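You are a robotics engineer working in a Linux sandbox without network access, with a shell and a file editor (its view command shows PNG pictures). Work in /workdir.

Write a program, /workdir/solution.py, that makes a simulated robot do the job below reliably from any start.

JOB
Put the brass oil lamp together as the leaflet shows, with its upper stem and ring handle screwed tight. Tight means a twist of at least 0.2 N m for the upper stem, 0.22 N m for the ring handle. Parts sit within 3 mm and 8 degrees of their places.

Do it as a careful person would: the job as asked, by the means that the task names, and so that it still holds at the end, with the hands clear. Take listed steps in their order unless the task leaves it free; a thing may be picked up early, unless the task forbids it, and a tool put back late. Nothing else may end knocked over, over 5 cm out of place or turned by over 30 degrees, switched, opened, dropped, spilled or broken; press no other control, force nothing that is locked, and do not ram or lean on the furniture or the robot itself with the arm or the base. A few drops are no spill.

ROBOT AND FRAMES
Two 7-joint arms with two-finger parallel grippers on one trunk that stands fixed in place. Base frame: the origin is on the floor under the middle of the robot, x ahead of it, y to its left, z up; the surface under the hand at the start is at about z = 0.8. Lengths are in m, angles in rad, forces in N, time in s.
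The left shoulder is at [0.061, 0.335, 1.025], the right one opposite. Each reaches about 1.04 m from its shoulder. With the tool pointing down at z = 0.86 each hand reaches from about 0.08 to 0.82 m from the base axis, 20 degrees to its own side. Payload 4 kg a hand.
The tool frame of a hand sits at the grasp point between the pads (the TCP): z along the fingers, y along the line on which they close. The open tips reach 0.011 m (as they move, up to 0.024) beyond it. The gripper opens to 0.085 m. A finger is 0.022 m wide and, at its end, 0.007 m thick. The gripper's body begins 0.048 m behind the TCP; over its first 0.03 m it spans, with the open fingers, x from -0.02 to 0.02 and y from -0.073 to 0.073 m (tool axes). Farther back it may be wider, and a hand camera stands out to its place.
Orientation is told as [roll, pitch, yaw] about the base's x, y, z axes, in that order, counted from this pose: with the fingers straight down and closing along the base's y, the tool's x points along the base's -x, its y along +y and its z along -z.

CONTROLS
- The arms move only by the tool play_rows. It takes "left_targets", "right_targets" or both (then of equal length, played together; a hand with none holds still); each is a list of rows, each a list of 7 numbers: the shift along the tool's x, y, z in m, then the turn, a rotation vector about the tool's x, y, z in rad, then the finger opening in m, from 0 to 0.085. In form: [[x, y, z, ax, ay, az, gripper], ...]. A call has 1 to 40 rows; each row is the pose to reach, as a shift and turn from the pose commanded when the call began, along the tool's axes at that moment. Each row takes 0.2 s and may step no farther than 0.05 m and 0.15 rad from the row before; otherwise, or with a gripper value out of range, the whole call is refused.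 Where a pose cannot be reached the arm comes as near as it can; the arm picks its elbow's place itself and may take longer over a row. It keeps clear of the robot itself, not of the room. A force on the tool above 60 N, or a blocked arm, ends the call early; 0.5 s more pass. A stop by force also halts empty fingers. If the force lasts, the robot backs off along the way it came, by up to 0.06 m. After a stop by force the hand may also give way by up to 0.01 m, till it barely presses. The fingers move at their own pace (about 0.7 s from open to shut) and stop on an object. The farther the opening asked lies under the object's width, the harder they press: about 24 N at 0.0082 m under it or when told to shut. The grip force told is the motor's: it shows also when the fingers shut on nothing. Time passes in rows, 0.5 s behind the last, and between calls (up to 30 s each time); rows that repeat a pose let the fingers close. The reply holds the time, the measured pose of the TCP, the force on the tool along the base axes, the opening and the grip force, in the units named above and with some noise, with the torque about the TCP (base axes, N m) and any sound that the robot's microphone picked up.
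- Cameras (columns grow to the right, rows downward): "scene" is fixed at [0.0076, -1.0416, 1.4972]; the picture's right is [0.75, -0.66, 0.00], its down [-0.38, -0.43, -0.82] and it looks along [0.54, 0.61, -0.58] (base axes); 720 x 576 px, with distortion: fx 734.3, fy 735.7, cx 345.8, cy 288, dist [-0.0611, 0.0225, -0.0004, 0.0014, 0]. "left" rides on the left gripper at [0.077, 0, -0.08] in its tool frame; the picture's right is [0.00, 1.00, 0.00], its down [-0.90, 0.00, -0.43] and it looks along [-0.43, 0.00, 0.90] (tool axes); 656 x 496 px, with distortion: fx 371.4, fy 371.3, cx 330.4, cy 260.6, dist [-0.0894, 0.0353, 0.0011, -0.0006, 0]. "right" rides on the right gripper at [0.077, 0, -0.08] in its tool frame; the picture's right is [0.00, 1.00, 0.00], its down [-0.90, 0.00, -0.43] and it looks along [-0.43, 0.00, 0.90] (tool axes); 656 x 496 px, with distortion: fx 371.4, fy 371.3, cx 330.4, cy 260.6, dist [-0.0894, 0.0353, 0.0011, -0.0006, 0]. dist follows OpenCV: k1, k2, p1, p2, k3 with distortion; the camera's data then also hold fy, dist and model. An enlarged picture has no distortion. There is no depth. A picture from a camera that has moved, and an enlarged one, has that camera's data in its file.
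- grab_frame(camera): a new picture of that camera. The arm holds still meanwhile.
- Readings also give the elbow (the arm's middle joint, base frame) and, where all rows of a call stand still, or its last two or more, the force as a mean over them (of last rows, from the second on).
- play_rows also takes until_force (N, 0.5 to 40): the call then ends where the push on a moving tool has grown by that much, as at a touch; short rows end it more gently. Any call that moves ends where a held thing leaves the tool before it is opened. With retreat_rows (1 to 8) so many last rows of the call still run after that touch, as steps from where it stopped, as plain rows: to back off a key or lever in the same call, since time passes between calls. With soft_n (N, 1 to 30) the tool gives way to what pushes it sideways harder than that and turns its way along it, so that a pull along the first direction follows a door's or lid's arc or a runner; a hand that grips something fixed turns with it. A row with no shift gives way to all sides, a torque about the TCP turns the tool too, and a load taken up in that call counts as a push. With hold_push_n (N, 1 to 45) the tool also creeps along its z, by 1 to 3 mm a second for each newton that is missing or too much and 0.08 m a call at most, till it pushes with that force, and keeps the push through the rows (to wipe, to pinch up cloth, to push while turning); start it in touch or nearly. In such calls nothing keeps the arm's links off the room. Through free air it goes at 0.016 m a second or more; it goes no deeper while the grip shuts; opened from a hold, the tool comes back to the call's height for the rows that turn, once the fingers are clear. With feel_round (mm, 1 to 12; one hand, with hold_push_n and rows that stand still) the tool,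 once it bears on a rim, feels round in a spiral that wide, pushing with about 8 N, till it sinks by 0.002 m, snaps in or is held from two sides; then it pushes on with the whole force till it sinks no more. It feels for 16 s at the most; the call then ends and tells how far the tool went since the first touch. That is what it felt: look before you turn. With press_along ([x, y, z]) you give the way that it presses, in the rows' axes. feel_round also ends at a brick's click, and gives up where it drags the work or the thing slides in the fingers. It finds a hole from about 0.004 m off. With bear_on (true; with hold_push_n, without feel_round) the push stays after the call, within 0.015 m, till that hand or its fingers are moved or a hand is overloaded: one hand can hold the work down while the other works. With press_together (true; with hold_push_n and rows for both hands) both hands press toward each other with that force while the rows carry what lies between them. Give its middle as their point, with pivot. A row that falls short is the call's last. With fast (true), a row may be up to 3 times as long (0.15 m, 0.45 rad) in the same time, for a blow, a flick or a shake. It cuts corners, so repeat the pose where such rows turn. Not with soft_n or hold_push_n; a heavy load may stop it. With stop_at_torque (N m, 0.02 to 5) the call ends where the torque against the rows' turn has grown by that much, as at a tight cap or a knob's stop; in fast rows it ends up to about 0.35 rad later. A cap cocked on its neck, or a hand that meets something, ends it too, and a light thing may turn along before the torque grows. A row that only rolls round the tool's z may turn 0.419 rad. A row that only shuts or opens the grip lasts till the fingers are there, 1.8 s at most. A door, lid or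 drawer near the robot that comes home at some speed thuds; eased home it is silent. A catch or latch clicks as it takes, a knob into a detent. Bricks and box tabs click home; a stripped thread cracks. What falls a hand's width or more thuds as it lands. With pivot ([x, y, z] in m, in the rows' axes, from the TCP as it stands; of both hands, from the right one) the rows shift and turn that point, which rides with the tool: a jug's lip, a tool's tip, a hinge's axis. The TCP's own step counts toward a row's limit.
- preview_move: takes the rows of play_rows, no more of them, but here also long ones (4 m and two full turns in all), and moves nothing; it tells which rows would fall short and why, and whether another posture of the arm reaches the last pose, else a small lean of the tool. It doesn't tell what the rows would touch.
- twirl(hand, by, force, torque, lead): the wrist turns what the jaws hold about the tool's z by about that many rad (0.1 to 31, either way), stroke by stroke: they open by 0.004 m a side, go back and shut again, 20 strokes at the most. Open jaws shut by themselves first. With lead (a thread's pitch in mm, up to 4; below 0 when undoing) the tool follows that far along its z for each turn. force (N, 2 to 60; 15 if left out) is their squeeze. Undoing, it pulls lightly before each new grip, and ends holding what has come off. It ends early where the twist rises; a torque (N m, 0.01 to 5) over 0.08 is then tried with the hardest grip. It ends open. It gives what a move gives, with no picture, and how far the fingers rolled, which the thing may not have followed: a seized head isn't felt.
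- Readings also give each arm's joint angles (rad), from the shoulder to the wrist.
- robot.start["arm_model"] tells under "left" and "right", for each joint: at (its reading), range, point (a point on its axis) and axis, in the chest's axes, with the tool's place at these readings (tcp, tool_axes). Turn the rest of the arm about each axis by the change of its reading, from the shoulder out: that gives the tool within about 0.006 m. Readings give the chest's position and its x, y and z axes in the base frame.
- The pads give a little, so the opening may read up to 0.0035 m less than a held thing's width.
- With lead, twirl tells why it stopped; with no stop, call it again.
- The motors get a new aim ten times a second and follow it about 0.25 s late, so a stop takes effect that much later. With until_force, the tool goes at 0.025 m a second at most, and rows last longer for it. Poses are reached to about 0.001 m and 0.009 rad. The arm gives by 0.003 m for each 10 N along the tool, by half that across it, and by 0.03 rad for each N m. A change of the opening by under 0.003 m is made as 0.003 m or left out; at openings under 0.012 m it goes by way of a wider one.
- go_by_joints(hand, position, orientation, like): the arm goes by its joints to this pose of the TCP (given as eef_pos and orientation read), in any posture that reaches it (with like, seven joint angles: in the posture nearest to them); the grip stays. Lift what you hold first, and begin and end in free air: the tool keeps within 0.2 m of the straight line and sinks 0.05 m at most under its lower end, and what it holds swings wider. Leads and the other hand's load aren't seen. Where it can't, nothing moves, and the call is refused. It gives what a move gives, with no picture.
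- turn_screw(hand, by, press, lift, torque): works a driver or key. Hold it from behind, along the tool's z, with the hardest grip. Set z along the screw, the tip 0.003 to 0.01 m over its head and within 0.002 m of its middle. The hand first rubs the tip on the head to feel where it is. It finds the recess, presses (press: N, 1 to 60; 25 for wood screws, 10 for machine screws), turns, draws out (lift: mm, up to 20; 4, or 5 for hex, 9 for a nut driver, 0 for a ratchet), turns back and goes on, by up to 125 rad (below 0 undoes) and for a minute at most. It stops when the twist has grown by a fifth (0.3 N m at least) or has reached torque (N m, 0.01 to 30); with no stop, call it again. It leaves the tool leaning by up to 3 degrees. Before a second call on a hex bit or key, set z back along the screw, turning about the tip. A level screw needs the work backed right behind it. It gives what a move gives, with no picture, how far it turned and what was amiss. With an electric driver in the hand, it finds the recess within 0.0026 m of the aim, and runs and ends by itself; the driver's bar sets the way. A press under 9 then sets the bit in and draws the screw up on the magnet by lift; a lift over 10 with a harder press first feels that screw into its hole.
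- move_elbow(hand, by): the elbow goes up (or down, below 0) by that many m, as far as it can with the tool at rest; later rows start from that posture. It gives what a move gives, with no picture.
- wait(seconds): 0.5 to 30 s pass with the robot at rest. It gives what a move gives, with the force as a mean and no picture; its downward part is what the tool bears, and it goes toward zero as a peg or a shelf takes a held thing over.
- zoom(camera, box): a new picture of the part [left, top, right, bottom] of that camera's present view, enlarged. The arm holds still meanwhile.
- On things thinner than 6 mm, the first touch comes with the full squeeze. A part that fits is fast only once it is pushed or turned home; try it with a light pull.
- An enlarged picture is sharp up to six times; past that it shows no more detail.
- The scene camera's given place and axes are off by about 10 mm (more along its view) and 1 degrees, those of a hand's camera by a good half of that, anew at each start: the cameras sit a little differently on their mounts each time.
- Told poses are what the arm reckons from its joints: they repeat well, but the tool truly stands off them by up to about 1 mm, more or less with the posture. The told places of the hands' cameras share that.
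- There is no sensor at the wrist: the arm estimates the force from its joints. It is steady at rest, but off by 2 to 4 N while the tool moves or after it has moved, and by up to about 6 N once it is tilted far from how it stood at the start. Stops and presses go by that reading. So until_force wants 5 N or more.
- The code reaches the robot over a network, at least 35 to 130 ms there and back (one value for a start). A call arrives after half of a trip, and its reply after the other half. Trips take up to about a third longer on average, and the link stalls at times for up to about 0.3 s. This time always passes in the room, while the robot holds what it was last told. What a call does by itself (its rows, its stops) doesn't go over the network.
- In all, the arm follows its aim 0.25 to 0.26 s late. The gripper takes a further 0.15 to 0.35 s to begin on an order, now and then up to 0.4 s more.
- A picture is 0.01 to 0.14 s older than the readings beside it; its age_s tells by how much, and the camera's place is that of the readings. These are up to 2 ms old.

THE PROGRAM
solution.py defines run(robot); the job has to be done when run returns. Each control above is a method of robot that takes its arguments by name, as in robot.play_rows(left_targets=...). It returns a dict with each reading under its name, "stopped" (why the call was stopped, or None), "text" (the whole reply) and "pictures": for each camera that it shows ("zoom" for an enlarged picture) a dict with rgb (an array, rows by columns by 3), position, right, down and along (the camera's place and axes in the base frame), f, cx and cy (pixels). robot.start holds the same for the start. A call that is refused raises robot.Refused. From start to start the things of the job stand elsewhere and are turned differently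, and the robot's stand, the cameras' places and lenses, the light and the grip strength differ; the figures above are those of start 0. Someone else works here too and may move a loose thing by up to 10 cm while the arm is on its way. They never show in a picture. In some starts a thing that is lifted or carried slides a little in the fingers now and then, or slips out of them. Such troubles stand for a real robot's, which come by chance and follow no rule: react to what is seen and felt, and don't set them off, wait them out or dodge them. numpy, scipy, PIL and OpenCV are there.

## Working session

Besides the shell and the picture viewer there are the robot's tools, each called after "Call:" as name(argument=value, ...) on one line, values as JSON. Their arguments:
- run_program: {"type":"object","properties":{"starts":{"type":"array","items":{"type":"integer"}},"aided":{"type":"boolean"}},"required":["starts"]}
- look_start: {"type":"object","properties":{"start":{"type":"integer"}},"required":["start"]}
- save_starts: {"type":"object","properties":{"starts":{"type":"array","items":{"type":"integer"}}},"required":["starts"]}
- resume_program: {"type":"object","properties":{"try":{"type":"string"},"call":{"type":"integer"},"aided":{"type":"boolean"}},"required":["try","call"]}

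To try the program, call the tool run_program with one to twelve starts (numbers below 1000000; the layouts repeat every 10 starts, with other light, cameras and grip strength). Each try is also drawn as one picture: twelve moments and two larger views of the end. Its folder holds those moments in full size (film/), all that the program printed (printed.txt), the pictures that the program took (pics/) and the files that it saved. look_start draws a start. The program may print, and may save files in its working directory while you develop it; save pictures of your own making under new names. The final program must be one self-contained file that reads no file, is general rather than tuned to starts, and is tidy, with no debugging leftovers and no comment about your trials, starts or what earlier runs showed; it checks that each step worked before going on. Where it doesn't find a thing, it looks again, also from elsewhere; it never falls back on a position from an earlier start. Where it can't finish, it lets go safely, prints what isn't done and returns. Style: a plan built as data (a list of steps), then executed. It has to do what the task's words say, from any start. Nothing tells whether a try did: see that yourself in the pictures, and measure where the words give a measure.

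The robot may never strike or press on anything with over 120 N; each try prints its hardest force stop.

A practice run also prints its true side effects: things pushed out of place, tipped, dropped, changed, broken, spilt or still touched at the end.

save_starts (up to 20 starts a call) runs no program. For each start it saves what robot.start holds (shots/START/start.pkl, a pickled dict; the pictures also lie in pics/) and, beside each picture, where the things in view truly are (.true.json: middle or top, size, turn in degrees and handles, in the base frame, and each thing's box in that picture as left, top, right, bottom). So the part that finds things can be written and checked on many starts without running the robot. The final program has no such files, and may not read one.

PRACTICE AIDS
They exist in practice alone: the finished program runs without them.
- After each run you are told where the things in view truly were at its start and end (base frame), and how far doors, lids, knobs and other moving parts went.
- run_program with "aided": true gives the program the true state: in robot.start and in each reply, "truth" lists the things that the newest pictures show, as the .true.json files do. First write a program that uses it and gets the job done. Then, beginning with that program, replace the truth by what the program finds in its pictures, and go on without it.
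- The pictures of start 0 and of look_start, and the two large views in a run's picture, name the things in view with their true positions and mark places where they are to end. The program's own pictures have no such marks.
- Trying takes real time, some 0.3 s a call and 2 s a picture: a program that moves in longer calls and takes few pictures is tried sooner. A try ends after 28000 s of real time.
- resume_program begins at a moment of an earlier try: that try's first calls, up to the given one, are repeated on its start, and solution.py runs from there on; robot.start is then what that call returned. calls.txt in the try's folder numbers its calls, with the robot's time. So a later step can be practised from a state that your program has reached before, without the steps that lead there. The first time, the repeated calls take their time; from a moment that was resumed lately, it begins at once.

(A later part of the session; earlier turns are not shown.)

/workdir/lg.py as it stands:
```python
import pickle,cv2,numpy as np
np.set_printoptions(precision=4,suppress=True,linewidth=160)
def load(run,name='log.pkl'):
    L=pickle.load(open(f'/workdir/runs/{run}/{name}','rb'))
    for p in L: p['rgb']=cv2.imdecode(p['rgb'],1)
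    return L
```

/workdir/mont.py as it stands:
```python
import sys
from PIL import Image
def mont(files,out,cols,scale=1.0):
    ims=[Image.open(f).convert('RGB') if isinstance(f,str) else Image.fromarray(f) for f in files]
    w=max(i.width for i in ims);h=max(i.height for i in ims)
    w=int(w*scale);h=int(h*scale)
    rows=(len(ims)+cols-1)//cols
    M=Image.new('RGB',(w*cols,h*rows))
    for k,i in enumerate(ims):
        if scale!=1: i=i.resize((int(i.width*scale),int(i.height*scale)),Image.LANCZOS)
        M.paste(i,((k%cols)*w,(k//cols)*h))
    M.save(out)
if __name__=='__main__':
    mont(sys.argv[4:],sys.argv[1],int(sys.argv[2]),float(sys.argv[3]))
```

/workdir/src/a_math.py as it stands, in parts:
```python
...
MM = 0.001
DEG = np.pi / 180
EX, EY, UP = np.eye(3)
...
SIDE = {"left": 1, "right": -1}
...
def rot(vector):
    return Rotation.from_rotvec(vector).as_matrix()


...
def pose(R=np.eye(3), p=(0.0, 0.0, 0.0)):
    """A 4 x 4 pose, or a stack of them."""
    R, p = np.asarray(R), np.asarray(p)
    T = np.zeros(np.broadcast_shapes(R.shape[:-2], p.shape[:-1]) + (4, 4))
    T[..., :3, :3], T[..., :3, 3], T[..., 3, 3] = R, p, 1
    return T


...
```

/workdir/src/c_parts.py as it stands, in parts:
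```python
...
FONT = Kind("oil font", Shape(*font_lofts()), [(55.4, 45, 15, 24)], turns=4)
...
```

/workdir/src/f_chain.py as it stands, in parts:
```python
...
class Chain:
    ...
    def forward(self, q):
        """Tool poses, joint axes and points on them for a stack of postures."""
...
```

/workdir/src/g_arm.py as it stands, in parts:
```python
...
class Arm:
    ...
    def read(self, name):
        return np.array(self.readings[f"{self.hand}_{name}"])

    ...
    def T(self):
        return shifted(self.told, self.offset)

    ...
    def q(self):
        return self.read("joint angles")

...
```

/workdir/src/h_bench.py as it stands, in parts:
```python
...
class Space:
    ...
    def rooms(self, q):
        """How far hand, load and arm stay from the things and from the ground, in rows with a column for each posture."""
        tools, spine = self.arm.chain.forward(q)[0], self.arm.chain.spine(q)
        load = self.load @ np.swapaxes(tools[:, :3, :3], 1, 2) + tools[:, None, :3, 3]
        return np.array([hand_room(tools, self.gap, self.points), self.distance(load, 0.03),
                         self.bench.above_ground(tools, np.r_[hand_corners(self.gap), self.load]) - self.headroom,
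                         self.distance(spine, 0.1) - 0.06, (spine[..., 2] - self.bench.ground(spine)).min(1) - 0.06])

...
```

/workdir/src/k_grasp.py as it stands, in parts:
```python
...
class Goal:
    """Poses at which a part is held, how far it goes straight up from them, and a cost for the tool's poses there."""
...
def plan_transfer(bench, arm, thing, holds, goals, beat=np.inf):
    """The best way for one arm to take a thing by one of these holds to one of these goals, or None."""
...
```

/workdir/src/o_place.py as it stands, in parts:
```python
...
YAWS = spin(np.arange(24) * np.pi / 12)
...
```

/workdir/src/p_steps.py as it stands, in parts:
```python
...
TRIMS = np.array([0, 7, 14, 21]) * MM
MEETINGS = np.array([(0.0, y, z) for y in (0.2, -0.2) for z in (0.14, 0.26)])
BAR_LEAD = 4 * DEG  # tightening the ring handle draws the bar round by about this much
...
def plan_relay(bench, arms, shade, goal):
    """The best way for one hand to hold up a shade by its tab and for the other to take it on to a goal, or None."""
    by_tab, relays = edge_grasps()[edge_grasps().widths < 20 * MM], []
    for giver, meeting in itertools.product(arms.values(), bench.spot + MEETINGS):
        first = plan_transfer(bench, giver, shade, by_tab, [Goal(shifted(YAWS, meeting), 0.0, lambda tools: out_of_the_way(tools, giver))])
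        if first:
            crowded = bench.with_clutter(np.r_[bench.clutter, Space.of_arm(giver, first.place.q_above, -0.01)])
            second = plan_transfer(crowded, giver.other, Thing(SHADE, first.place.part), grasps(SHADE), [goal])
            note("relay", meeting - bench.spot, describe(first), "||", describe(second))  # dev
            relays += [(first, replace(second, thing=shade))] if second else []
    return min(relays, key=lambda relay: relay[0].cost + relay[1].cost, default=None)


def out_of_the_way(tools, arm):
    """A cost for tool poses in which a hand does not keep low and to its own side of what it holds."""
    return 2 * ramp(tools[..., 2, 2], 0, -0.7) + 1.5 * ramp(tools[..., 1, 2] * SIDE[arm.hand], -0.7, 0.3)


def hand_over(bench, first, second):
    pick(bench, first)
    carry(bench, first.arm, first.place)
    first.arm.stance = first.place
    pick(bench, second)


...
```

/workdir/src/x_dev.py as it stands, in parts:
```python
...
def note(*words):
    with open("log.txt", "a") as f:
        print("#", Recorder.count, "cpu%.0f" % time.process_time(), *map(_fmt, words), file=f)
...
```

```bash
cd /workdir && cat tmp/fake.py | head -60; cat > tmp/t78.py <<'E'
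import sys,traceback
import dev
from dev import *
orig=dev.find_way
def fw(space,q):
    q0=space.arm.q
    r=orig(space,q)
    if not r:
        self=space;E=np.array([q0,q])
        print('   NOWAY',self.arm.hand,'load',bool(self.arm.load),'other load',bool(self.arm.other.load),[f.name for f in traceback.extract_stack()[-6:-2]],(self.rooms(E).T/MM).round().tolist(),(self.arm.chain.forward(E)[0][:,:3,3]/MM).round().tolist(),(self.arm.other.T[:3,3]/MM).round(),E.round(1).tolist(),self.arm.q.round(1),flush=True)
    return r
dev.find_way=fw
exec(open('tmp/t75.py').read())
E
export OMP_NUM_THREADS=1 OPENBLAS_NUM_THREADS=1; (timeout 300 python3 -m tmp.t78 0 'XX' 80 > tmp/a.txt 2>&1 & timeout 300 python3 -m tmp.t78 1 'XX' 81 > tmp/b.txt 2>&1; wait); cat tmp/a.txt tmp/b.txt | cut -c1-420
```

```text
"""kinematic stand-in for the robot: moves are exact, pictures blank"""
from dev import *
class FakeRobot:
    class Refused(Exception): pass
    def __init__(self,arms):
        self.arms=arms;self.n=0;self.pics=0;self.trace=[]
        for a in arms.values(): a.robot=self
    def put(self,a,q,gap=None):
        T=a.chain.forward(q[None])[0][0];h=a.hand;self.n+=1;self.trace.append((h,q))
        r={h+'_joint angles':q,h+'_eef_pos':T[:3,3],h+'_orientation':Rotation.from_matrix(T[:3,:3]@TOOL_DOWN).as_euler('xyz'),'stopped':None,'text':''}
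        if gap is not None: r[h+'_finger_gap']=gap
        return r
    def play_rows(self,**k):
        h='left' if 'left_targets' in k else 'right';a=self.arms[h];R=np.array(k[h+'_targets'])
        T=a.chain.forward(a.q[None])[0][0]@pose(rot(R[:,3:6]),R[:,:3]);p=a.chain.follow(a.q,T)
        if p is None: print('FAKE falls short');p=[a.q]
        return self.put(a,p[-1],R[-1,6])
    def go_by_joints(self,hand,position,orientation,like): return self.put(self.arms[hand],np.array(like))
    def zoom(self,camera,box):
        a=self.arms[camera];C=a.told@CAMERA;self.pics+=1
        return {'pictures':{'zoom':dict(f=1000,cx=328,cy=248,rgb=np.zeros((496,656,3),np.uint8),right=C[:3,0],down=C[:3,1],along=C[:3,2],position=C[:3,3])}}
80 home [ 637. -220.  815.] yaw 58 ok cpu 53 setbacks 1 moves 1 relays 2 8
80 lamp [718. -47. 801.] yaw -84 FAIL cpu 68 setbacks 2 moves 1 relays 3 6
81 home [ 665. -316.  816.] yaw -155 ok cpu 75 setbacks 1 moves 1 relays 5 8
81 lamp [671.  45. 800.] yaw -144 FAIL cpu 83 setbacks 2 moves 2 relays 1 4
```

```bash
cd /workdir && sed -i 's/,flush=True)$/,flush=True,file=sys.stderr)/' tmp/t78.py; export OMP_NUM_THREADS=1 OPENBLAS_NUM_THREADS=1; (timeout 300 python3 -m tmp.t78 0 'XX' 80 > tmp/a.txt 2>&1 & timeout 300 python3 -m tmp.t78 1 'XX' 81 > tmp/b.txt 2>&1; wait); cat tmp/a.txt tmp/b.txt | cut -c1-420
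```

```text
   NOWAY right load True other load False ['mount', 'take', 'hand_over', 'carry'] [[30.0, 30.0, 35.0, 40.0, 270.0], [27.0, 10.0, 116.0, 40.0, 136.0]] [[617.0, -251.0, 874.0], [545.0, 94.0, 1059.0]] [ 472.  123. 1153.] [[-0.4, 0.7, -0.6, 1.7, -0.2, 0.6, 1.2], [-0.0, 1.6, -1.1, 2.0, 0.8, -1.5, 1.0]] [-0.4  0.7 -0.6  1.7 -0.2  0.6  1.2]
80 home [ 637. -220.  815.] yaw 58 ok cpu 49 setbacks 1 moves 1 relays 2 8
   NOWAY right load False other load True ['carry_out', 'mount', 'carry', 'make_way'] [[30.0, 30.0, 125.0, 40.0, 325.0], [30.0, 30.0, 317.0, 40.0, 487.0]] [[503.0, 77.0, 955.0], [472.0, -303.0, 1153.0]] [ 556.  117. 1040.] [[0.4, 0.9, -0.8, 2.3, -0.5, -1.5, -2.5], [-1.3, 0.3, -1.0, 1.7, -0.6, 1.3, -1.5]] [ 0.4  0.9 -0.8  2.3 -0.5 -1.5 -2.5]
   NOWAY right load False other load True ['carry_out', 'mount', 'carry', 'make_way'] [[30.0, 30.0, 125.0, 40.0, 325.0], [30.0, 30.0, 317.0, 40.0, 487.0]] [[503.0, 77.0, 955.0], [472.0, -303.0, 1153.0]] [ 556.  117. 1040.] [[0.4, 0.9, -0.8, 2.3, -0.5, -1.5, -2.5], [-1.3, 0.3, -1.0, 1.7, -0.6, 1.3, -1.5]] [ 0.4  0.9 -0.8  2.3 -0.5 -1.5 -2.5]
80 lamp [718. -47. 801.] yaw -84 FAIL cpu 61 setbacks 2 moves 1 relays 3 6
   NOWAY right load True other load False ['mount', 'take', 'hand_over', 'carry'] [[30.0, 30.0, 34.0, 40.0, 307.0], [17.0, 30.0, 53.0, 40.0, 260.0]] [[694.0, -302.0, 874.0], [571.0, 149.0, 943.0]] [ 499.  178. 1153.] [[-0.2, 0.9, -0.4, 1.1, 0.3, 1.1, 0.2], [0.1, 1.2, -1.0, 2.0, 0.1, -1.2, -2.3]] [-0.2  0.9 -0.4  1.1  0.3  1.1  0.2]
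81 home [ 665. -316.  816.] yaw -155 ok cpu 70 setbacks 1 moves 1 relays 5 8
   NOWAY left load False other load True ['carry_out', 'mount', 'carry', 'make_way'] [[22.0, 30.0, 100.0, 40.0, 264.0], [30.0, 30.0, 331.0, 40.0, 493.0]] [[540.0, -187.0, 947.0], [499.0, 178.0, 1153.0]] [ 584. -238. 1042.] [[0.4, 1.1, -0.7, 2.0, -0.0, -1.3, 0.6], [-0.2, 0.1, 0.0, 1.7, -0.9, 1.2, -1.5]] [ 0.4  1.1 -0.7  2.  -0.  -1.3  0.6]
   NOWAY left load False other load True ['carry_out', 'mount', 'carry', 'make_way'] [[22.0, 30.0, 100.0, 40.0, 264.0], [30.0, 30.0, 331.0, 40.0, 493.0]] [[540.0, -187.0, 947.0], [499.0, 178.0, 1153.0]] [ 584. -238. 1042.] [[0.4, 1.1, -0.7, 2.0, -0.0, -1.3, 0.6], [-0.2, 0.1, 0.0, 1.7, -0.9, 1.2, -1.5]] [ 0.4  1.1 -0.7  2.  -0.  -1.3  0.6]
81 lamp [671.  45. 800.] yaw -144 FAIL cpu 77 setbacks 2 moves 2 relays 1 4
```

```bash
cd /workdir && cat > tmp/e115.py <<'E'
from tmp.ed import *
cut('p_steps','''    for giver, meeting in itertools.product(arms.values(), bench.spot + MEETINGS):''','''        if first:
''','''    for giver, meeting in itertools.product(arms.values(), MEETINGS):
        side = SIDE[giver.hand]
        poses = pose(rot(45 * DEG * side * EX), bench.spot + meeting * (1, side, 1)) @ YAWS
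        first = plan_transfer(bench, giver, shade, by_tab, [Goal(poses, 0.0, lambda tools: 2 + 2 * side * tools[..., 1, 2])])
''')
sub('p_steps','note("relay", meeting - bench.spot,','note("relay", meeting,')
cut('p_steps','def out_of_the_way','def hand_over','')
sub('p_steps','MEETINGS = np.array([(0.0, y, z) for y in (0.2, -0.2) for z in (0.14, 0.26)])','MEETINGS = np.array([(-0.02, 0.0, 0.36), (-0.02, 0.12, 0.3), (0.0, 0.16, 0.2)])')
E
python3 -m tmp.e115; export OMP_NUM_THREADS=1 OPENBLAS_NUM_THREADS=1; (timeout 560 python3 -m tmp.t75 0 'SETB' 80 82 85 88 > tmp/a.txt 2>&1 & timeout 560 python3 -m tmp.t75 1 'SETB' 81 83 84 86 89 > tmp/b.txt 2>&1; wait); cat tmp/a.txt tmp/b.txt | cut -c1-170 | uniq
```

```text
80 home [ 637. -220.  815.] yaw 58 ok cpu 6 setbacks 0 moves 1 relays 3 3
80 lamp [718. -47. 801.] yaw -84 ok cpu 6 setbacks 0 moves 1 relays 6 6
82 home [ 655. -176.  816.] yaw -34 ok cpu 5 setbacks 0 moves 1 relays 2 3
82 lamp [723. -75. 800.] yaw -70 FAIL cpu 17 setbacks 2 moves 9 relays 0 3
   SETBACK mount the lamp shade there is no way to bring the lamp shade to its place
    SETBACK mount the lamp shade there is no way to bring the lamp shade to its place
85 home [706.  45. 814.] yaw 9 ok cpu 8 setbacks 0 moves 2 relays 6 6
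85 lamp [715.  54. 800.] yaw -174 ok cpu 4 setbacks 0 moves 1 relays 6 6
88 home [649. -48. 815.] yaw -23 ok cpu 10 setbacks 0 moves 1 relays 6 6
88 lamp [732. 141. 800.] yaw -146 FAIL cpu 3 setbacks 2 moves 1 relays 0 0
   SETBACK mount the lamp shade there is no way to bring the lamp shade to its place
    SETBACK mount the lamp shade there is no way to bring the lamp shade to its place
81 home [ 665. -316.  816.] yaw -155 ok cpu 4 setbacks 0 moves 1 relays 3 3
81 lamp [671.  45. 800.] yaw -144 ok cpu 5 setbacks 0 moves 2 relays 3 3
83 home [ 654. -149.  815.] yaw -170 ok cpu 5 setbacks 0 moves 2 relays 3 3
83 lamp [655. -24. 800.] yaw -69 ok cpu 7 setbacks 0 moves 1 relays 2 3
84 home [ 667. -225.  816.] yaw 77 ok cpu 3 setbacks 0 moves 1 relays 3 3
84 lamp [744. -88. 801.] yaw 143 FAIL cpu 5 setbacks 2 moves 1 relays 0 0
   SETBACK mount the lamp shade there is no way to bring the lamp shade to its place
    SETBACK mount the lamp shade there is no way to bring the lamp shade to its place
86 home [ 682. -107.  816.] yaw -159 ok cpu 4 setbacks 0 moves 1 relays 3 3
86 lamp [793.  23. 800.] yaw -139 ok cpu 6 setbacks 0 moves 1 relays 2 3
89 home [675. -14. 815.] yaw -25 ok cpu 3 setbacks 0 moves 1 relays 3 3
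89 lamp [669.  11. 800.] yaw -155 ok cpu 5 setbacks 0 moves 1 relays 6 6
```

```bash
cd /workdir; ls; wc -l src/*; cat build.sh; cat tmp/all.sh
```

```text
__pycache__
build.sh
dev.py
lg.py
lg.sh
mont.py
pics
raw.sh
runs
shots
solution.py
src
start0
tmp
truths.py
xb.sh
    93 src/a_math.py
    78 src/b_shapes.py
   184 src/c_parts.py
    62 src/d_view.py
   153 src/e_fit.py
    97 src/f_chain.py
   149 src/g_arm.py
   233 src/h_bench.py
   230 src/i_survey.py
   232 src/j_find.py
   258 src/k_grasp.py
    78 src/l_moves.py
   145 src/m_look.py
   425 src/n_handle.py
    61 src/o_place.py
   264 src/p_steps.py
    65 src/q_run.py
    92 src/x_dev.py
  2899 total
#!/bin/bash
# usage: build.sh            the final program
#        build.sh dev        the same with logging
#        build.sh exp.py     with logging and another run()
#        build.sh RUN CALL   with logging, going on from the saved state of that call
cd /workdir
if [ -z "$1" ]; then cat src/[a-w]_*.py | grep -v '# dev$' > solution.py
elif [ "$1" = dev ]; then cat src/[a-w]_*.py src/x_dev.py > solution.py
elif [ -n "$2" ]; then f=$(ls /workdir/runs/$1/state_$(printf %04d $2)_*.pkl | tail -1); cat src/[a-w]_*.py src/x_dev.py > solution.py
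  printf 'def run(robot):\n    robot = Recorder(robot)\n    bench, arms = restore("%s", robot)\n    %s\n    carry_out(bench, arms)\n' $f "${3:-pass}" >> solution.py
else cat src/[a-w]_*.py src/x_dev.py "$@" > solution.py; fi
python3 -m py_compile solution.py && wc -l solution.py
#!/bin/bash
cd /workdir; export OMP_NUM_THREADS=1 OPENBLAS_NUM_THREADS=1
(python3 -m tmp.sim ${1:-01234} $3 > tmp/a.txt 2>&1 & python3 -m tmp.sim ${2:-56789} $3 > tmp/b.txt 2>&1; wait); cat tmp/a.txt tmp/b.txt
```

```bash
cd /workdir; cp -r src tmp/src_backup_051
timeout 560 tmp/all.sh 2>&1 | tail -30
```

```text
0 ok cpu 98 calls 372 plans 17 setbacks 0
1 ok cpu 65 calls 368 plans 18 setbacks 0
2 ok cpu 74 calls 400 plans 20 setbacks 0
3 ok cpu 97 calls 379 plans 19 setbacks 0
4 ok cpu 73 calls 353 plans 16 setbacks 0
5 ok cpu 112 calls 361 plans 16 setbacks 0
6 ok cpu 82 calls 366 plans 16 setbacks 0
7 ok cpu 83 calls 370 plans 19 setbacks 0
8 ok cpu 99 calls 361 plans 16 setbacks 0
9 ok cpu 89 calls 390 plans 19 setbacks 0
```

```bash
cd /workdir; cat src/p_steps.py src/q_run.py src/o_place.py
```

```text
# ---------------------------------------------------------------- the steps

TRIMS = np.array([0, 7, 14, 21]) * MM
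MEETINGS = np.array([(-0.02, 0.0, 0.36), (-0.02, 0.12, 0.3), (0.0, 0.16, 0.2)])
BAR_LEAD = 4 * DEG  # tightening the ring handle draws the bar round by about this much


def best_transfer(bench, arms, thing, holds, goals, best=None):
    """The best way for either arm to take a thing to one of these goals, if it is better than the one given."""
    for arm in sorted(arms.values(), key=lambda arm: -SIDE[arm.hand] * thing.middle[1]):
        best = plan_transfer(bench, arm, thing, holds, goals, best.cost - 0.3 if best else np.inf) or best
    note("plan", thing.kind.name, len(holds.turns), len(goals), describe(best))  # dev
    return best


def put_away(bench, arm):
    """Puts down what an arm holds: where it came from or at a free place."""
    for goal in itertools.chain([Goal(arm.origin[None], 0.035)], table_goals(bench, arm.load)):
        stance = stance_with_load(bench, arm, goal)
        if stance:
            return set_down(bench, arm, stance)
    raise Trouble(f"there is no place to put down the {arm.load.kind.name}")


def set_aside(bench, arms, thing, trim=0.0):
    """Moves a thing to a free place, as upright as one grip can get it, and looks how it lies; tells whether there was a way."""
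    goals, roomier = list(table_goals(bench, thing)), bench.trimmed(thing.middle, trim)
    transfer = best_transfer(roomier, arms, thing, edge_grasps() if thing.kind is SHADE else grasps(thing.kind, rough=True), goals)
    if thing.kind is not SHADE and (not transfer or transfer.place.part[2, 2] < 0.9):
        transfer = best_transfer(roomier, arms, thing, pinches(thing, 40 if trim else 12), goals, transfer)
    if transfer:
        pick(bench, transfer)
        set_down(bench, transfer.arm, transfer.place)
        find_again(bench, arms, thing)
    return bool(transfer)


def plan_relay(bench, arms, shade, goal):
    """The best way for one hand to hold up a shade by its tab and for the other to take it on to a goal, or None."""
    by_tab, relays = edge_grasps()[edge_grasps().widths < 20 * MM], []
    for giver, meeting in itertools.product(arms.values(), MEETINGS):
        side = SIDE[giver.hand]
        poses = pose(rot(45 * DEG * side * EX), bench.spot + meeting * (1, side, 1)) @ YAWS
        first = plan_transfer(bench, giver, shade, by_tab, [Goal(poses, 0.0, lambda tools: 2 + 2 * side * tools[..., 1, 2])])
        if first:
            crowded = bench.with_clutter(np.r_[bench.clutter, Space.of_arm(giver, first.place.q_above, -0.01)])
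            second = plan_transfer(crowded, giver.other, Thing(SHADE, first.place.part), grasps(SHADE), [goal])
            note("relay", meeting, describe(first), "||", describe(second))  # dev
            relays += [(first, replace(second, thing=shade))] if second else []
    return min(relays, key=lambda relay: relay[0].cost + relay[1].cost, default=None)


def hand_over(bench, first, second):
    pick(bench, first)
    carry(bench, first.arm, first.place)
    first.arm.stance = first.place
    pick(bench, second)


def take(bench, arms, kind, goal):
    """Gets a part into a hand that can put it at a goal; gives that arm and its stance.

    Where no grip serves, the part is first laid down more handily, or its neighbours are moved away.
    A shade that has fallen flat cannot be stood up, so it is handed over.
    """
    for arm in (arm for arm in arms.values() if arm.load):
        stance = arm.load.kind is kind and stance_with_load(bench, arm, goal)
        if stance:
            return arm, stance
        put_away(bench, arm)
    for _ in range(4):
        things = sorted((thing for thing in bench.loose if thing.kind is kind), key=lambda thing: -thing.middle[2])
        if not things:
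            raise Trouble(f"the {kind.name} is not to be seen")
        for thing in things:
            transfer = best_transfer(bench, arms, thing, grasps(kind), [goal])
            if transfer:
                pick(bench, transfer)
                return transfer.arm, transfer.place
        relay = kind is SHADE and plan_relay(bench, arms, things[0], goal)
        if relay:
            hand_over(bench, *relay)
            return relay[1].arm, relay[1].place
        away = {other: reach_of(other, things[0].middle) for other in bench.loose if other.kind not in (kind, FOOT, SHADE)}
        neighbours = sorted((other for other in away if away[other] < 0.09), key=away.get)
        if not any(set_aside(bench, arms, thing, trim) for trim in TRIMS for thing in things + neighbours):
            break
    raise Trouble(f"there is no way to bring the {kind.name} to its place")


def stand(bench, arms, step):
    """Stands the foot where a hand can come straight down on the finished lamp."""
    foot = bench.part(FOOT)
    bench.spot = lamp_spot(bench, arms)
    note("spot", bench.spot / MM, foot.T[:3, 3] / MM, bench.edge)  # dev
    for arm in arms.values():
        choose_rest(bench, arm, bench.spot)
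    for thing in bench.loose:
        if thing is not foot and reach_of(thing, bench.spot) < FOOT_ROOM and not set_aside(bench, arms, thing):
            raise Trouble(f"the {thing.kind.name} cannot be moved out of the foot's way")
    if np.linalg.norm(foot.T[:3, 3] - bench.spot) > 5 * MM:
        set_down(bench, *take(bench, arms, FOOT, Goal(shifted(YAWS, bench.spot), 0.035)))
    foot.T = pose(p=foot.T[:3, 3])
    check_seats(bench, arms, [foot])
    return foot


def seats(bench, step):
    """The poses in which a step's part may end."""
    host = bench.part(step.host)
    turns = look_alikes(SHADE) if step.kind is SHADE else YAWS
    if step.kind is BAR:
        turns = spin(heading(bench.part(FONT).T) + BAR_LEAD - heading(host.T)) @ look_alikes(FONT)
    return host.T @ shifted(turns, np.array(step.seat) * MM)


def nearest_seat(bench, step, T):
    poses = seats(bench, step)
    return poses[np.argmax((poses[:, :3, :3] * T[:3, :3]).sum((1, 2)))]


def insert(bench, arm, stance, step):
    """Takes aim with the part that is held over its seat and slides it in; where it meets the rim, it aims a little aside."""
    thing, depth, misses = arm.load, step.depth * MM, 0
    for _ in range(8):
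        mouth = nearest_seat(bench, step, stance.part)[:3, 3] + depth * UP
        arm.line(showing_pose(bench, arm, mouth))
        change = sight(bench, arm, bench.part(step.host), mouth)
        if change is None:
            break
        if departure(stance.part, thing, stance.tool @ arm.hold) > 5 * MM:
            raise Trouble(f"the {thing.kind.name} has slid in the fingers")
        if change < 2.5 * MM:
            aside = 0.8 * MM * np.sqrt(misses) * rot(2.4 * misses * UP) @ EX
            if slide_in(arm, stance, shifted(nearest_seat(bench, step, stance.part), aside) @ inv(arm.hold), depth, step.short * MM):
                return
            withdraw(arm)
            misses += 1
    put_away(bench, arm)
    raise Trouble(f"the {thing.kind.name} could not be brought into its seat")


def shade_hand(bench):
    return "left" if sum(thing.T[1, 3] for thing in bench.things if thing.kind is SHADE) > 0 else "right"


def far_slot_first(bench, T):
    """The look-alike of the bar's pose that has its second slot away from the shades' side, where either hand can fill it."""
    return T if T[1, 0] * SIDE[shade_hand(bench)] > 0 else T @ spin(np.pi)


def slot_reach(bench, arms, bars):
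    """For each pose of the bar, a cost for how awkwardly the arm on the shades' side gets to its two slots."""
    arm = arms[shade_hand(bench)]
    tools = tool_pose([[(x, 0, 0.095)] for x in (SLOT_RADIUS, -SLOT_RADIUS)], np.array([90, -90]) * DEG, 30 * DEG)
    costs = arm.chain.postures((bars[:, None, None] @ tools).reshape(-1, 4, 4))[1].reshape(len(bars), 2, -1).min(2)
    note("slots", arm.hand, costs.ravel(), [heading(T) / DEG for T in bars])  # dev
    return 2 * np.minimum(costs, 3).sum(1)


def mount(bench, arms, step):
    """Slides a part over its rod or into its socket and lets it settle."""
    poses = seats(bench, step)
    later = slot_reach(bench, arms, poses) if step.kind is BAR else 0.0
    arm, stance = take(bench, arms, step.kind, Goal(poses, (step.depth + 14) * MM, lambda tools: poor_sight(tools) + later))
    thing = arm.load
    carry(bench, arm, stance)
    with contextlib.suppress(Slip):
        insert(bench, arm, stance, step)
    seat = nearest_seat(bench, step, stance.part)
    thing.T, thing.host, thing.lost = far_slot_first(bench, seat) if step.kind is BAR else seat, bench.part(step.host), False
    let_go(arm)
    bench.done[step] = thing
    check_seats(bench, arms, [thing])
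    return thing


def winding_stance(bench, arms, thing, thread):
    """The arm that best comes straight down on a threaded part while the other braces the lamp, and its stance."""
    hold, goal, options = pose(TOOL_DOWN, thread.height * MM * UP), Goal(thing.T @ look_alikes(thing.kind), 0.0), []
    for arm in arms.values():
        stance = Stances(bench, arm, thing, goal, hold[None], [thread.span * MM]).best(0)
        if stance:
            brace = bracing(bench, arm.other, thread.brace, stance.tool)
            note("screw", arm.hand, stance.cost, stance.q_back, "brace", brace and brace.cost)  # dev
            options.append((stance.cost + (0.5 * brace.cost if brace else 4), arm, stance))
    if not options:
        raise Trouble(f"no hand can come down on the {thing.kind.name}")
    return min(options, key=lambda option: option[0])[1:]


def screw(bench, arms, step):
    """Screws a part that stands on its thread tight; the bar under the ring handle is kept in line meanwhile."""
    thing, thread = bench.part(step.kind), step.thread
    arm, stance = winding_stance(bench, arms, thing, thread)
    reach_round(bench, arm, thing, stance, [arm, arm.other], 2 * MM)
    start, seat = arm.T, apply(thing.host.T, np.array(step.seat) * MM)
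    winder = Winder(arm, thing, thread, seat)
    if hold_still(bench, arm.other, thread.brace) and thing.kind is RING:
        winder.ease()
        line_up_bar(bench, arm.other)
    try:
        tight = winder.wind_home()
    finally:
        turned = spin(heading(arm.T @ inv(start)) if thing.kind.turns else 0.0)
        thing.T = shifted(pose(thing.T[:3, :3]) @ turned, seat + PITCH * max(winder.turns_left, 0) * UP)
    withdraw(arm.other)
    withdraw(arm)
    if not tight:
        raise Trouble(f"the {thing.kind.name} does not get tight")
    check_seats(bench, arms, [thing])
    if thing.kind is RING and abs(bar_skew(bench)) > 7 * DEG:
        raise Trouble("the bar is out of line")
    thing.kind is RING and note("skew", bar_skew(bench) / DEG)  # dev
    return thing


def finish(bench, arms, step):
    """Takes the hands away and checks the parts that nothing holds down."""
    for arm in arms.values():
        get_ready(bench, arm)
    check_seats(bench, arms, [thing for thing in bench.things if thing.kind in (WICK, BAR, RING, SHADE)])


@dataclass(eq=False)
class Step:
    """One thing to do. Lengths are in mm.

    seat: where the part ends in its host's frame; depth: how far it slides to get there; short: how high over it the fingers open.
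    """
    action: callable
    kind: Kind = None
    host: Kind = None
    seat: tuple = None
    depth: float = 0.0
    short: float = 2.0
    thread: Thread = None

    def __str__(self):
        return self.action.__name__ + (f" the {self.kind.name}" if self.kind else "")


BY_A_CUP = Brace(FONT, [((58, 0, 29), 18, side) for side in range(-40, 41, 10)])
BY_A_SLOT = Brace(BAR, [((58, 0, 8), 24.4, 0), ((58, 12, 8), 10.6, 90), ((58, -12, 8), 10.6, -90)])

PLAN = [
    Step(stand, FOOT),
    Step(mount, BALUSTER, FOOT, (0, 0, 28), 144),
    Step(mount, PAN, FOOT, (0, 0, 66), 106),
    Step(mount, BEAD, FOOT, (0, 0, 82), 90),
    Step(mount, FONT, FOOT, (0, 0, 100), 72),
    *[Step(mount, WICK, FONT, (x, y, 27.6), 12.4) for x, y in ((58, 0), (-58, 0), (0, 58), (0, -58))],
    Step(mount, LID, FOOT, (0, 0, 140), 32),
    Step(mount, STEM, FOOT, (0, 0, 165), 7, short=-1),
    Step(screw, STEM, seat=(0, 0, 160), thread=Thread(26, 26, 32, 0.4, least_twist=0.2, most_twist=0.42, brace=BY_A_CUP)),
    Step(mount, BAR, STEM, (0, 0, 40), 36),
    Step(mount, COLLAR, STEM, (0, 0, 54.2), 21.8),
    Step(mount, RING, STEM, (0, 0, 71.5), 4.5, short=-2.5),
    Step(screw, RING, seat=(0, 0, 66.2), thread=Thread(6.4, 36, 50, 0.08, least_twist=0.22, most_twist=0.38, brace=BY_A_SLOT)),
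    *[Step(mount, SHADE, BAR, (x, 0, 3.2), 12.8) for x in (58, -58)],
    Step(finish),
]


# ---------------------------------------------------------------- carrying out the plan

ATTEMPTS = 7


def get_bearings(bench, arms, step):
    """Frees the hands from tight places, and looks for the parts that have gone astray or that a step needs."""
    for arm in arms.values():
        withdraw(arm)
    if bench.drop_lost() or step.kind in bench.missing:
        search(bench, arms)


def next_step(bench):
    return next((step for step in PLAN if step not in bench.done), None)


def carry_out(bench, arms):
    """Does the steps in their order; after a setback it goes back to the first one that is not done."""
    setbacks = dict.fromkeys(PLAN, 0)
    while step := next_step(bench):
        try:
            get_bearings(bench, arms, step)
            step = next_step(bench)
            bench.done[step] = step.action(bench, arms, step)
            bench.tried.clear()
            checkpoint("s%d" % PLAN.index(step), (bench, arms))  # dev
        except Trouble as trouble:
            print(f"Setback ({step}): {trouble}")
            note("SETBACK", step, trouble), checkpoint("trouble", (bench, arms))  # dev
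            setbacks[step] += 1
            if setbacks[step] == ATTEMPTS:
                raise


def give_up(bench, arms):
    """Puts down what the hands hold and takes them away."""
    for arm in arms.values():
        with contextlib.suppress(Trouble):
            withdraw(arm)
        for unload in (put_away, put_straight_down):
            with contextlib.suppress(Trouble):
                if arm.load:
                    unload(bench, arm)
        with contextlib.suppress(Trouble):
            if arm.rest is not None:
                make_way(bench, arm)


def run(robot):
    robot = Recorder(robot)  # dev
    bench, readings = Bench(), dict(robot.start)
    arms = {hand: Arm(robot, hand, readings) for hand in HANDS}
    arms["left"].other, arms["right"].other = arms["right"], arms["left"]
    readings.pop("pictures")  # dev
    try:
        survey(bench, arms)
        checkpoint("survey", (bench, arms))  # dev
        carry_out(bench, arms)
        print("The lamp is together.")
    except Trouble as trouble:
        give_up(bench, arms)
        print(f"Gave up: {trouble}. Not done: {'; '.join(str(step) for step in PLAN if step not in bench.done)}.")


# ---------------------------------------------------------------- room on the table

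RING_TOP, FOOT_ROOM = 0.285, 0.075
YAWS = spin(np.arange(24) * np.pi / 12)


def lamp_spot(bench, arms):
    """A place for the foot on the bare table, near enough for a hand to come straight down on the lamp's top.

    Where the foot stands now will do if that is nearly as good as any.
    """
    y, back = (g.ravel() for g in np.meshgrid(np.arange(-0.16, 0.161, 0.005), np.arange(0.075, 0.26, 0.005)))
    spots = np.c_[np.polyval(bench.edge, y) + back, y, np.full(len(y), bench.table)]
    away = np.linalg.norm(spots - bench.part(FOOT).T[:3, 3], axis=1)
    cost = np.min([arm.chain.postures(tool_pose(spots + RING_TOP * UP, 0, 0))[1].min(1) for arm in arms.values()], 0)
    cost += 0.6 * ramp(back, 0.11, 0.075) + 2 * np.abs(y - bench.part(FOOT).T[1, 3]) - 0.2 * (away < 4 * MM)
    cost[bench.ground(spots, FOOT.shape.high[0] + 5 * MM) > bench.table] = np.inf
    if len(bench.clutter):
        cost += 5 * ramp(cKDTree(bench.clutter[:, :2]).query(spots[:, :2])[0], 0.2, 0.08) ** 2
    for thing in bench.things:
        if thing.kind is not FOOT:
            room = reach_of(thing, spots)
            cost += 0.6 * (room < FOOT_ROOM) + 0.15 * ramp(room, FOOT_ROOM + 0.03, FOOT_ROOM)
    if np.isinf(cost.min()):
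        raise Trouble("the table has no free place for the foot within reach")
    return spots[cost.argmin()]


def reach_of(thing, spots):
    """How near a thing comes to each of these spots, seen from above."""
    return cKDTree(apply(thing.T, thing.kind.shape.cloud(3 * MM))[:, :2]).query(spots[..., :2])[0]


def free_spots(bench, thing, count=4):
    """Level places with room round them where a thing can be put for a while, each with its cost."""
    radius, grid = thing.kind.shape.radius, field_points(0.015).reshape(-1, 2)
    spots = np.c_[grid, bench.ground(np.c_[grid, grid[:, 0]], radius + 3 * MM)]
    points = np.concatenate([bench.clutter] + [apply(T, shape.cloud(6 * MM)) for shape, T in bench.bodies([thing])[len(bench.mats):]])
    room = np.minimum(cKDTree(points[:, :2]).query(grid)[0], np.linalg.norm(grid - bench.spot[:2], axis=1) - FOOT_ROOM - 0.01) - radius
    inside = spots[:, 0] - np.polyval(bench.edge, spots[:, 1]) - radius
    cost = 2 * ramp(room, 0.07, 0.005) ** 2 + ramp(inside, 0.08, 0.02) + 3 * np.abs(spots[:, 0] - 0.58) + np.linalg.norm(spots - thing.middle, axis=1)
    level = spots[:, 2] == bench.ground(spots, -min(radius + 3 * MM, 0.04))
    cost[(room < 0.005) | (inside < 0.02) | (np.abs(spots[:, 1]) > 0.42) | (spots[:, 0] > 0.8) | ~level] = np.inf
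    for _ in range(count):
        if np.isfinite(cost.min()):
            spot = spots[cost.argmin()]
            yield spot, cost.min()
            cost[np.linalg.norm(spots - spot, axis=1) < 0.08] = np.inf


def table_goals(bench, thing):
    """Free places on the table for a thing, with the poses in which it can rest there; the more upright the better."""
    kind = thing.kind
    for spot, cost in free_spots(bench, thing):
        lying = [grounded(bench, kind, R @ turn[:3, :3], spot) for R in resting(kind)[kind in (WICK, SHADE):]
                 for turn in look_alikes(kind, 1)[:None if kind.turns and abs(R[2, 2]) < 0.99 else 1]]
        poses = np.concatenate([pose(p=spot) @ YAWS @ pose(p=-spot) @ T for T in lying])
        poses = poses[bench.above_ground(poses, kind.shape.vertices) > -1 * MM]
        yield Goal(poses, 0.03, lambda tools, costs=cost + 3 * angle_between(poses[:, :3, 2], UP): costs)
```

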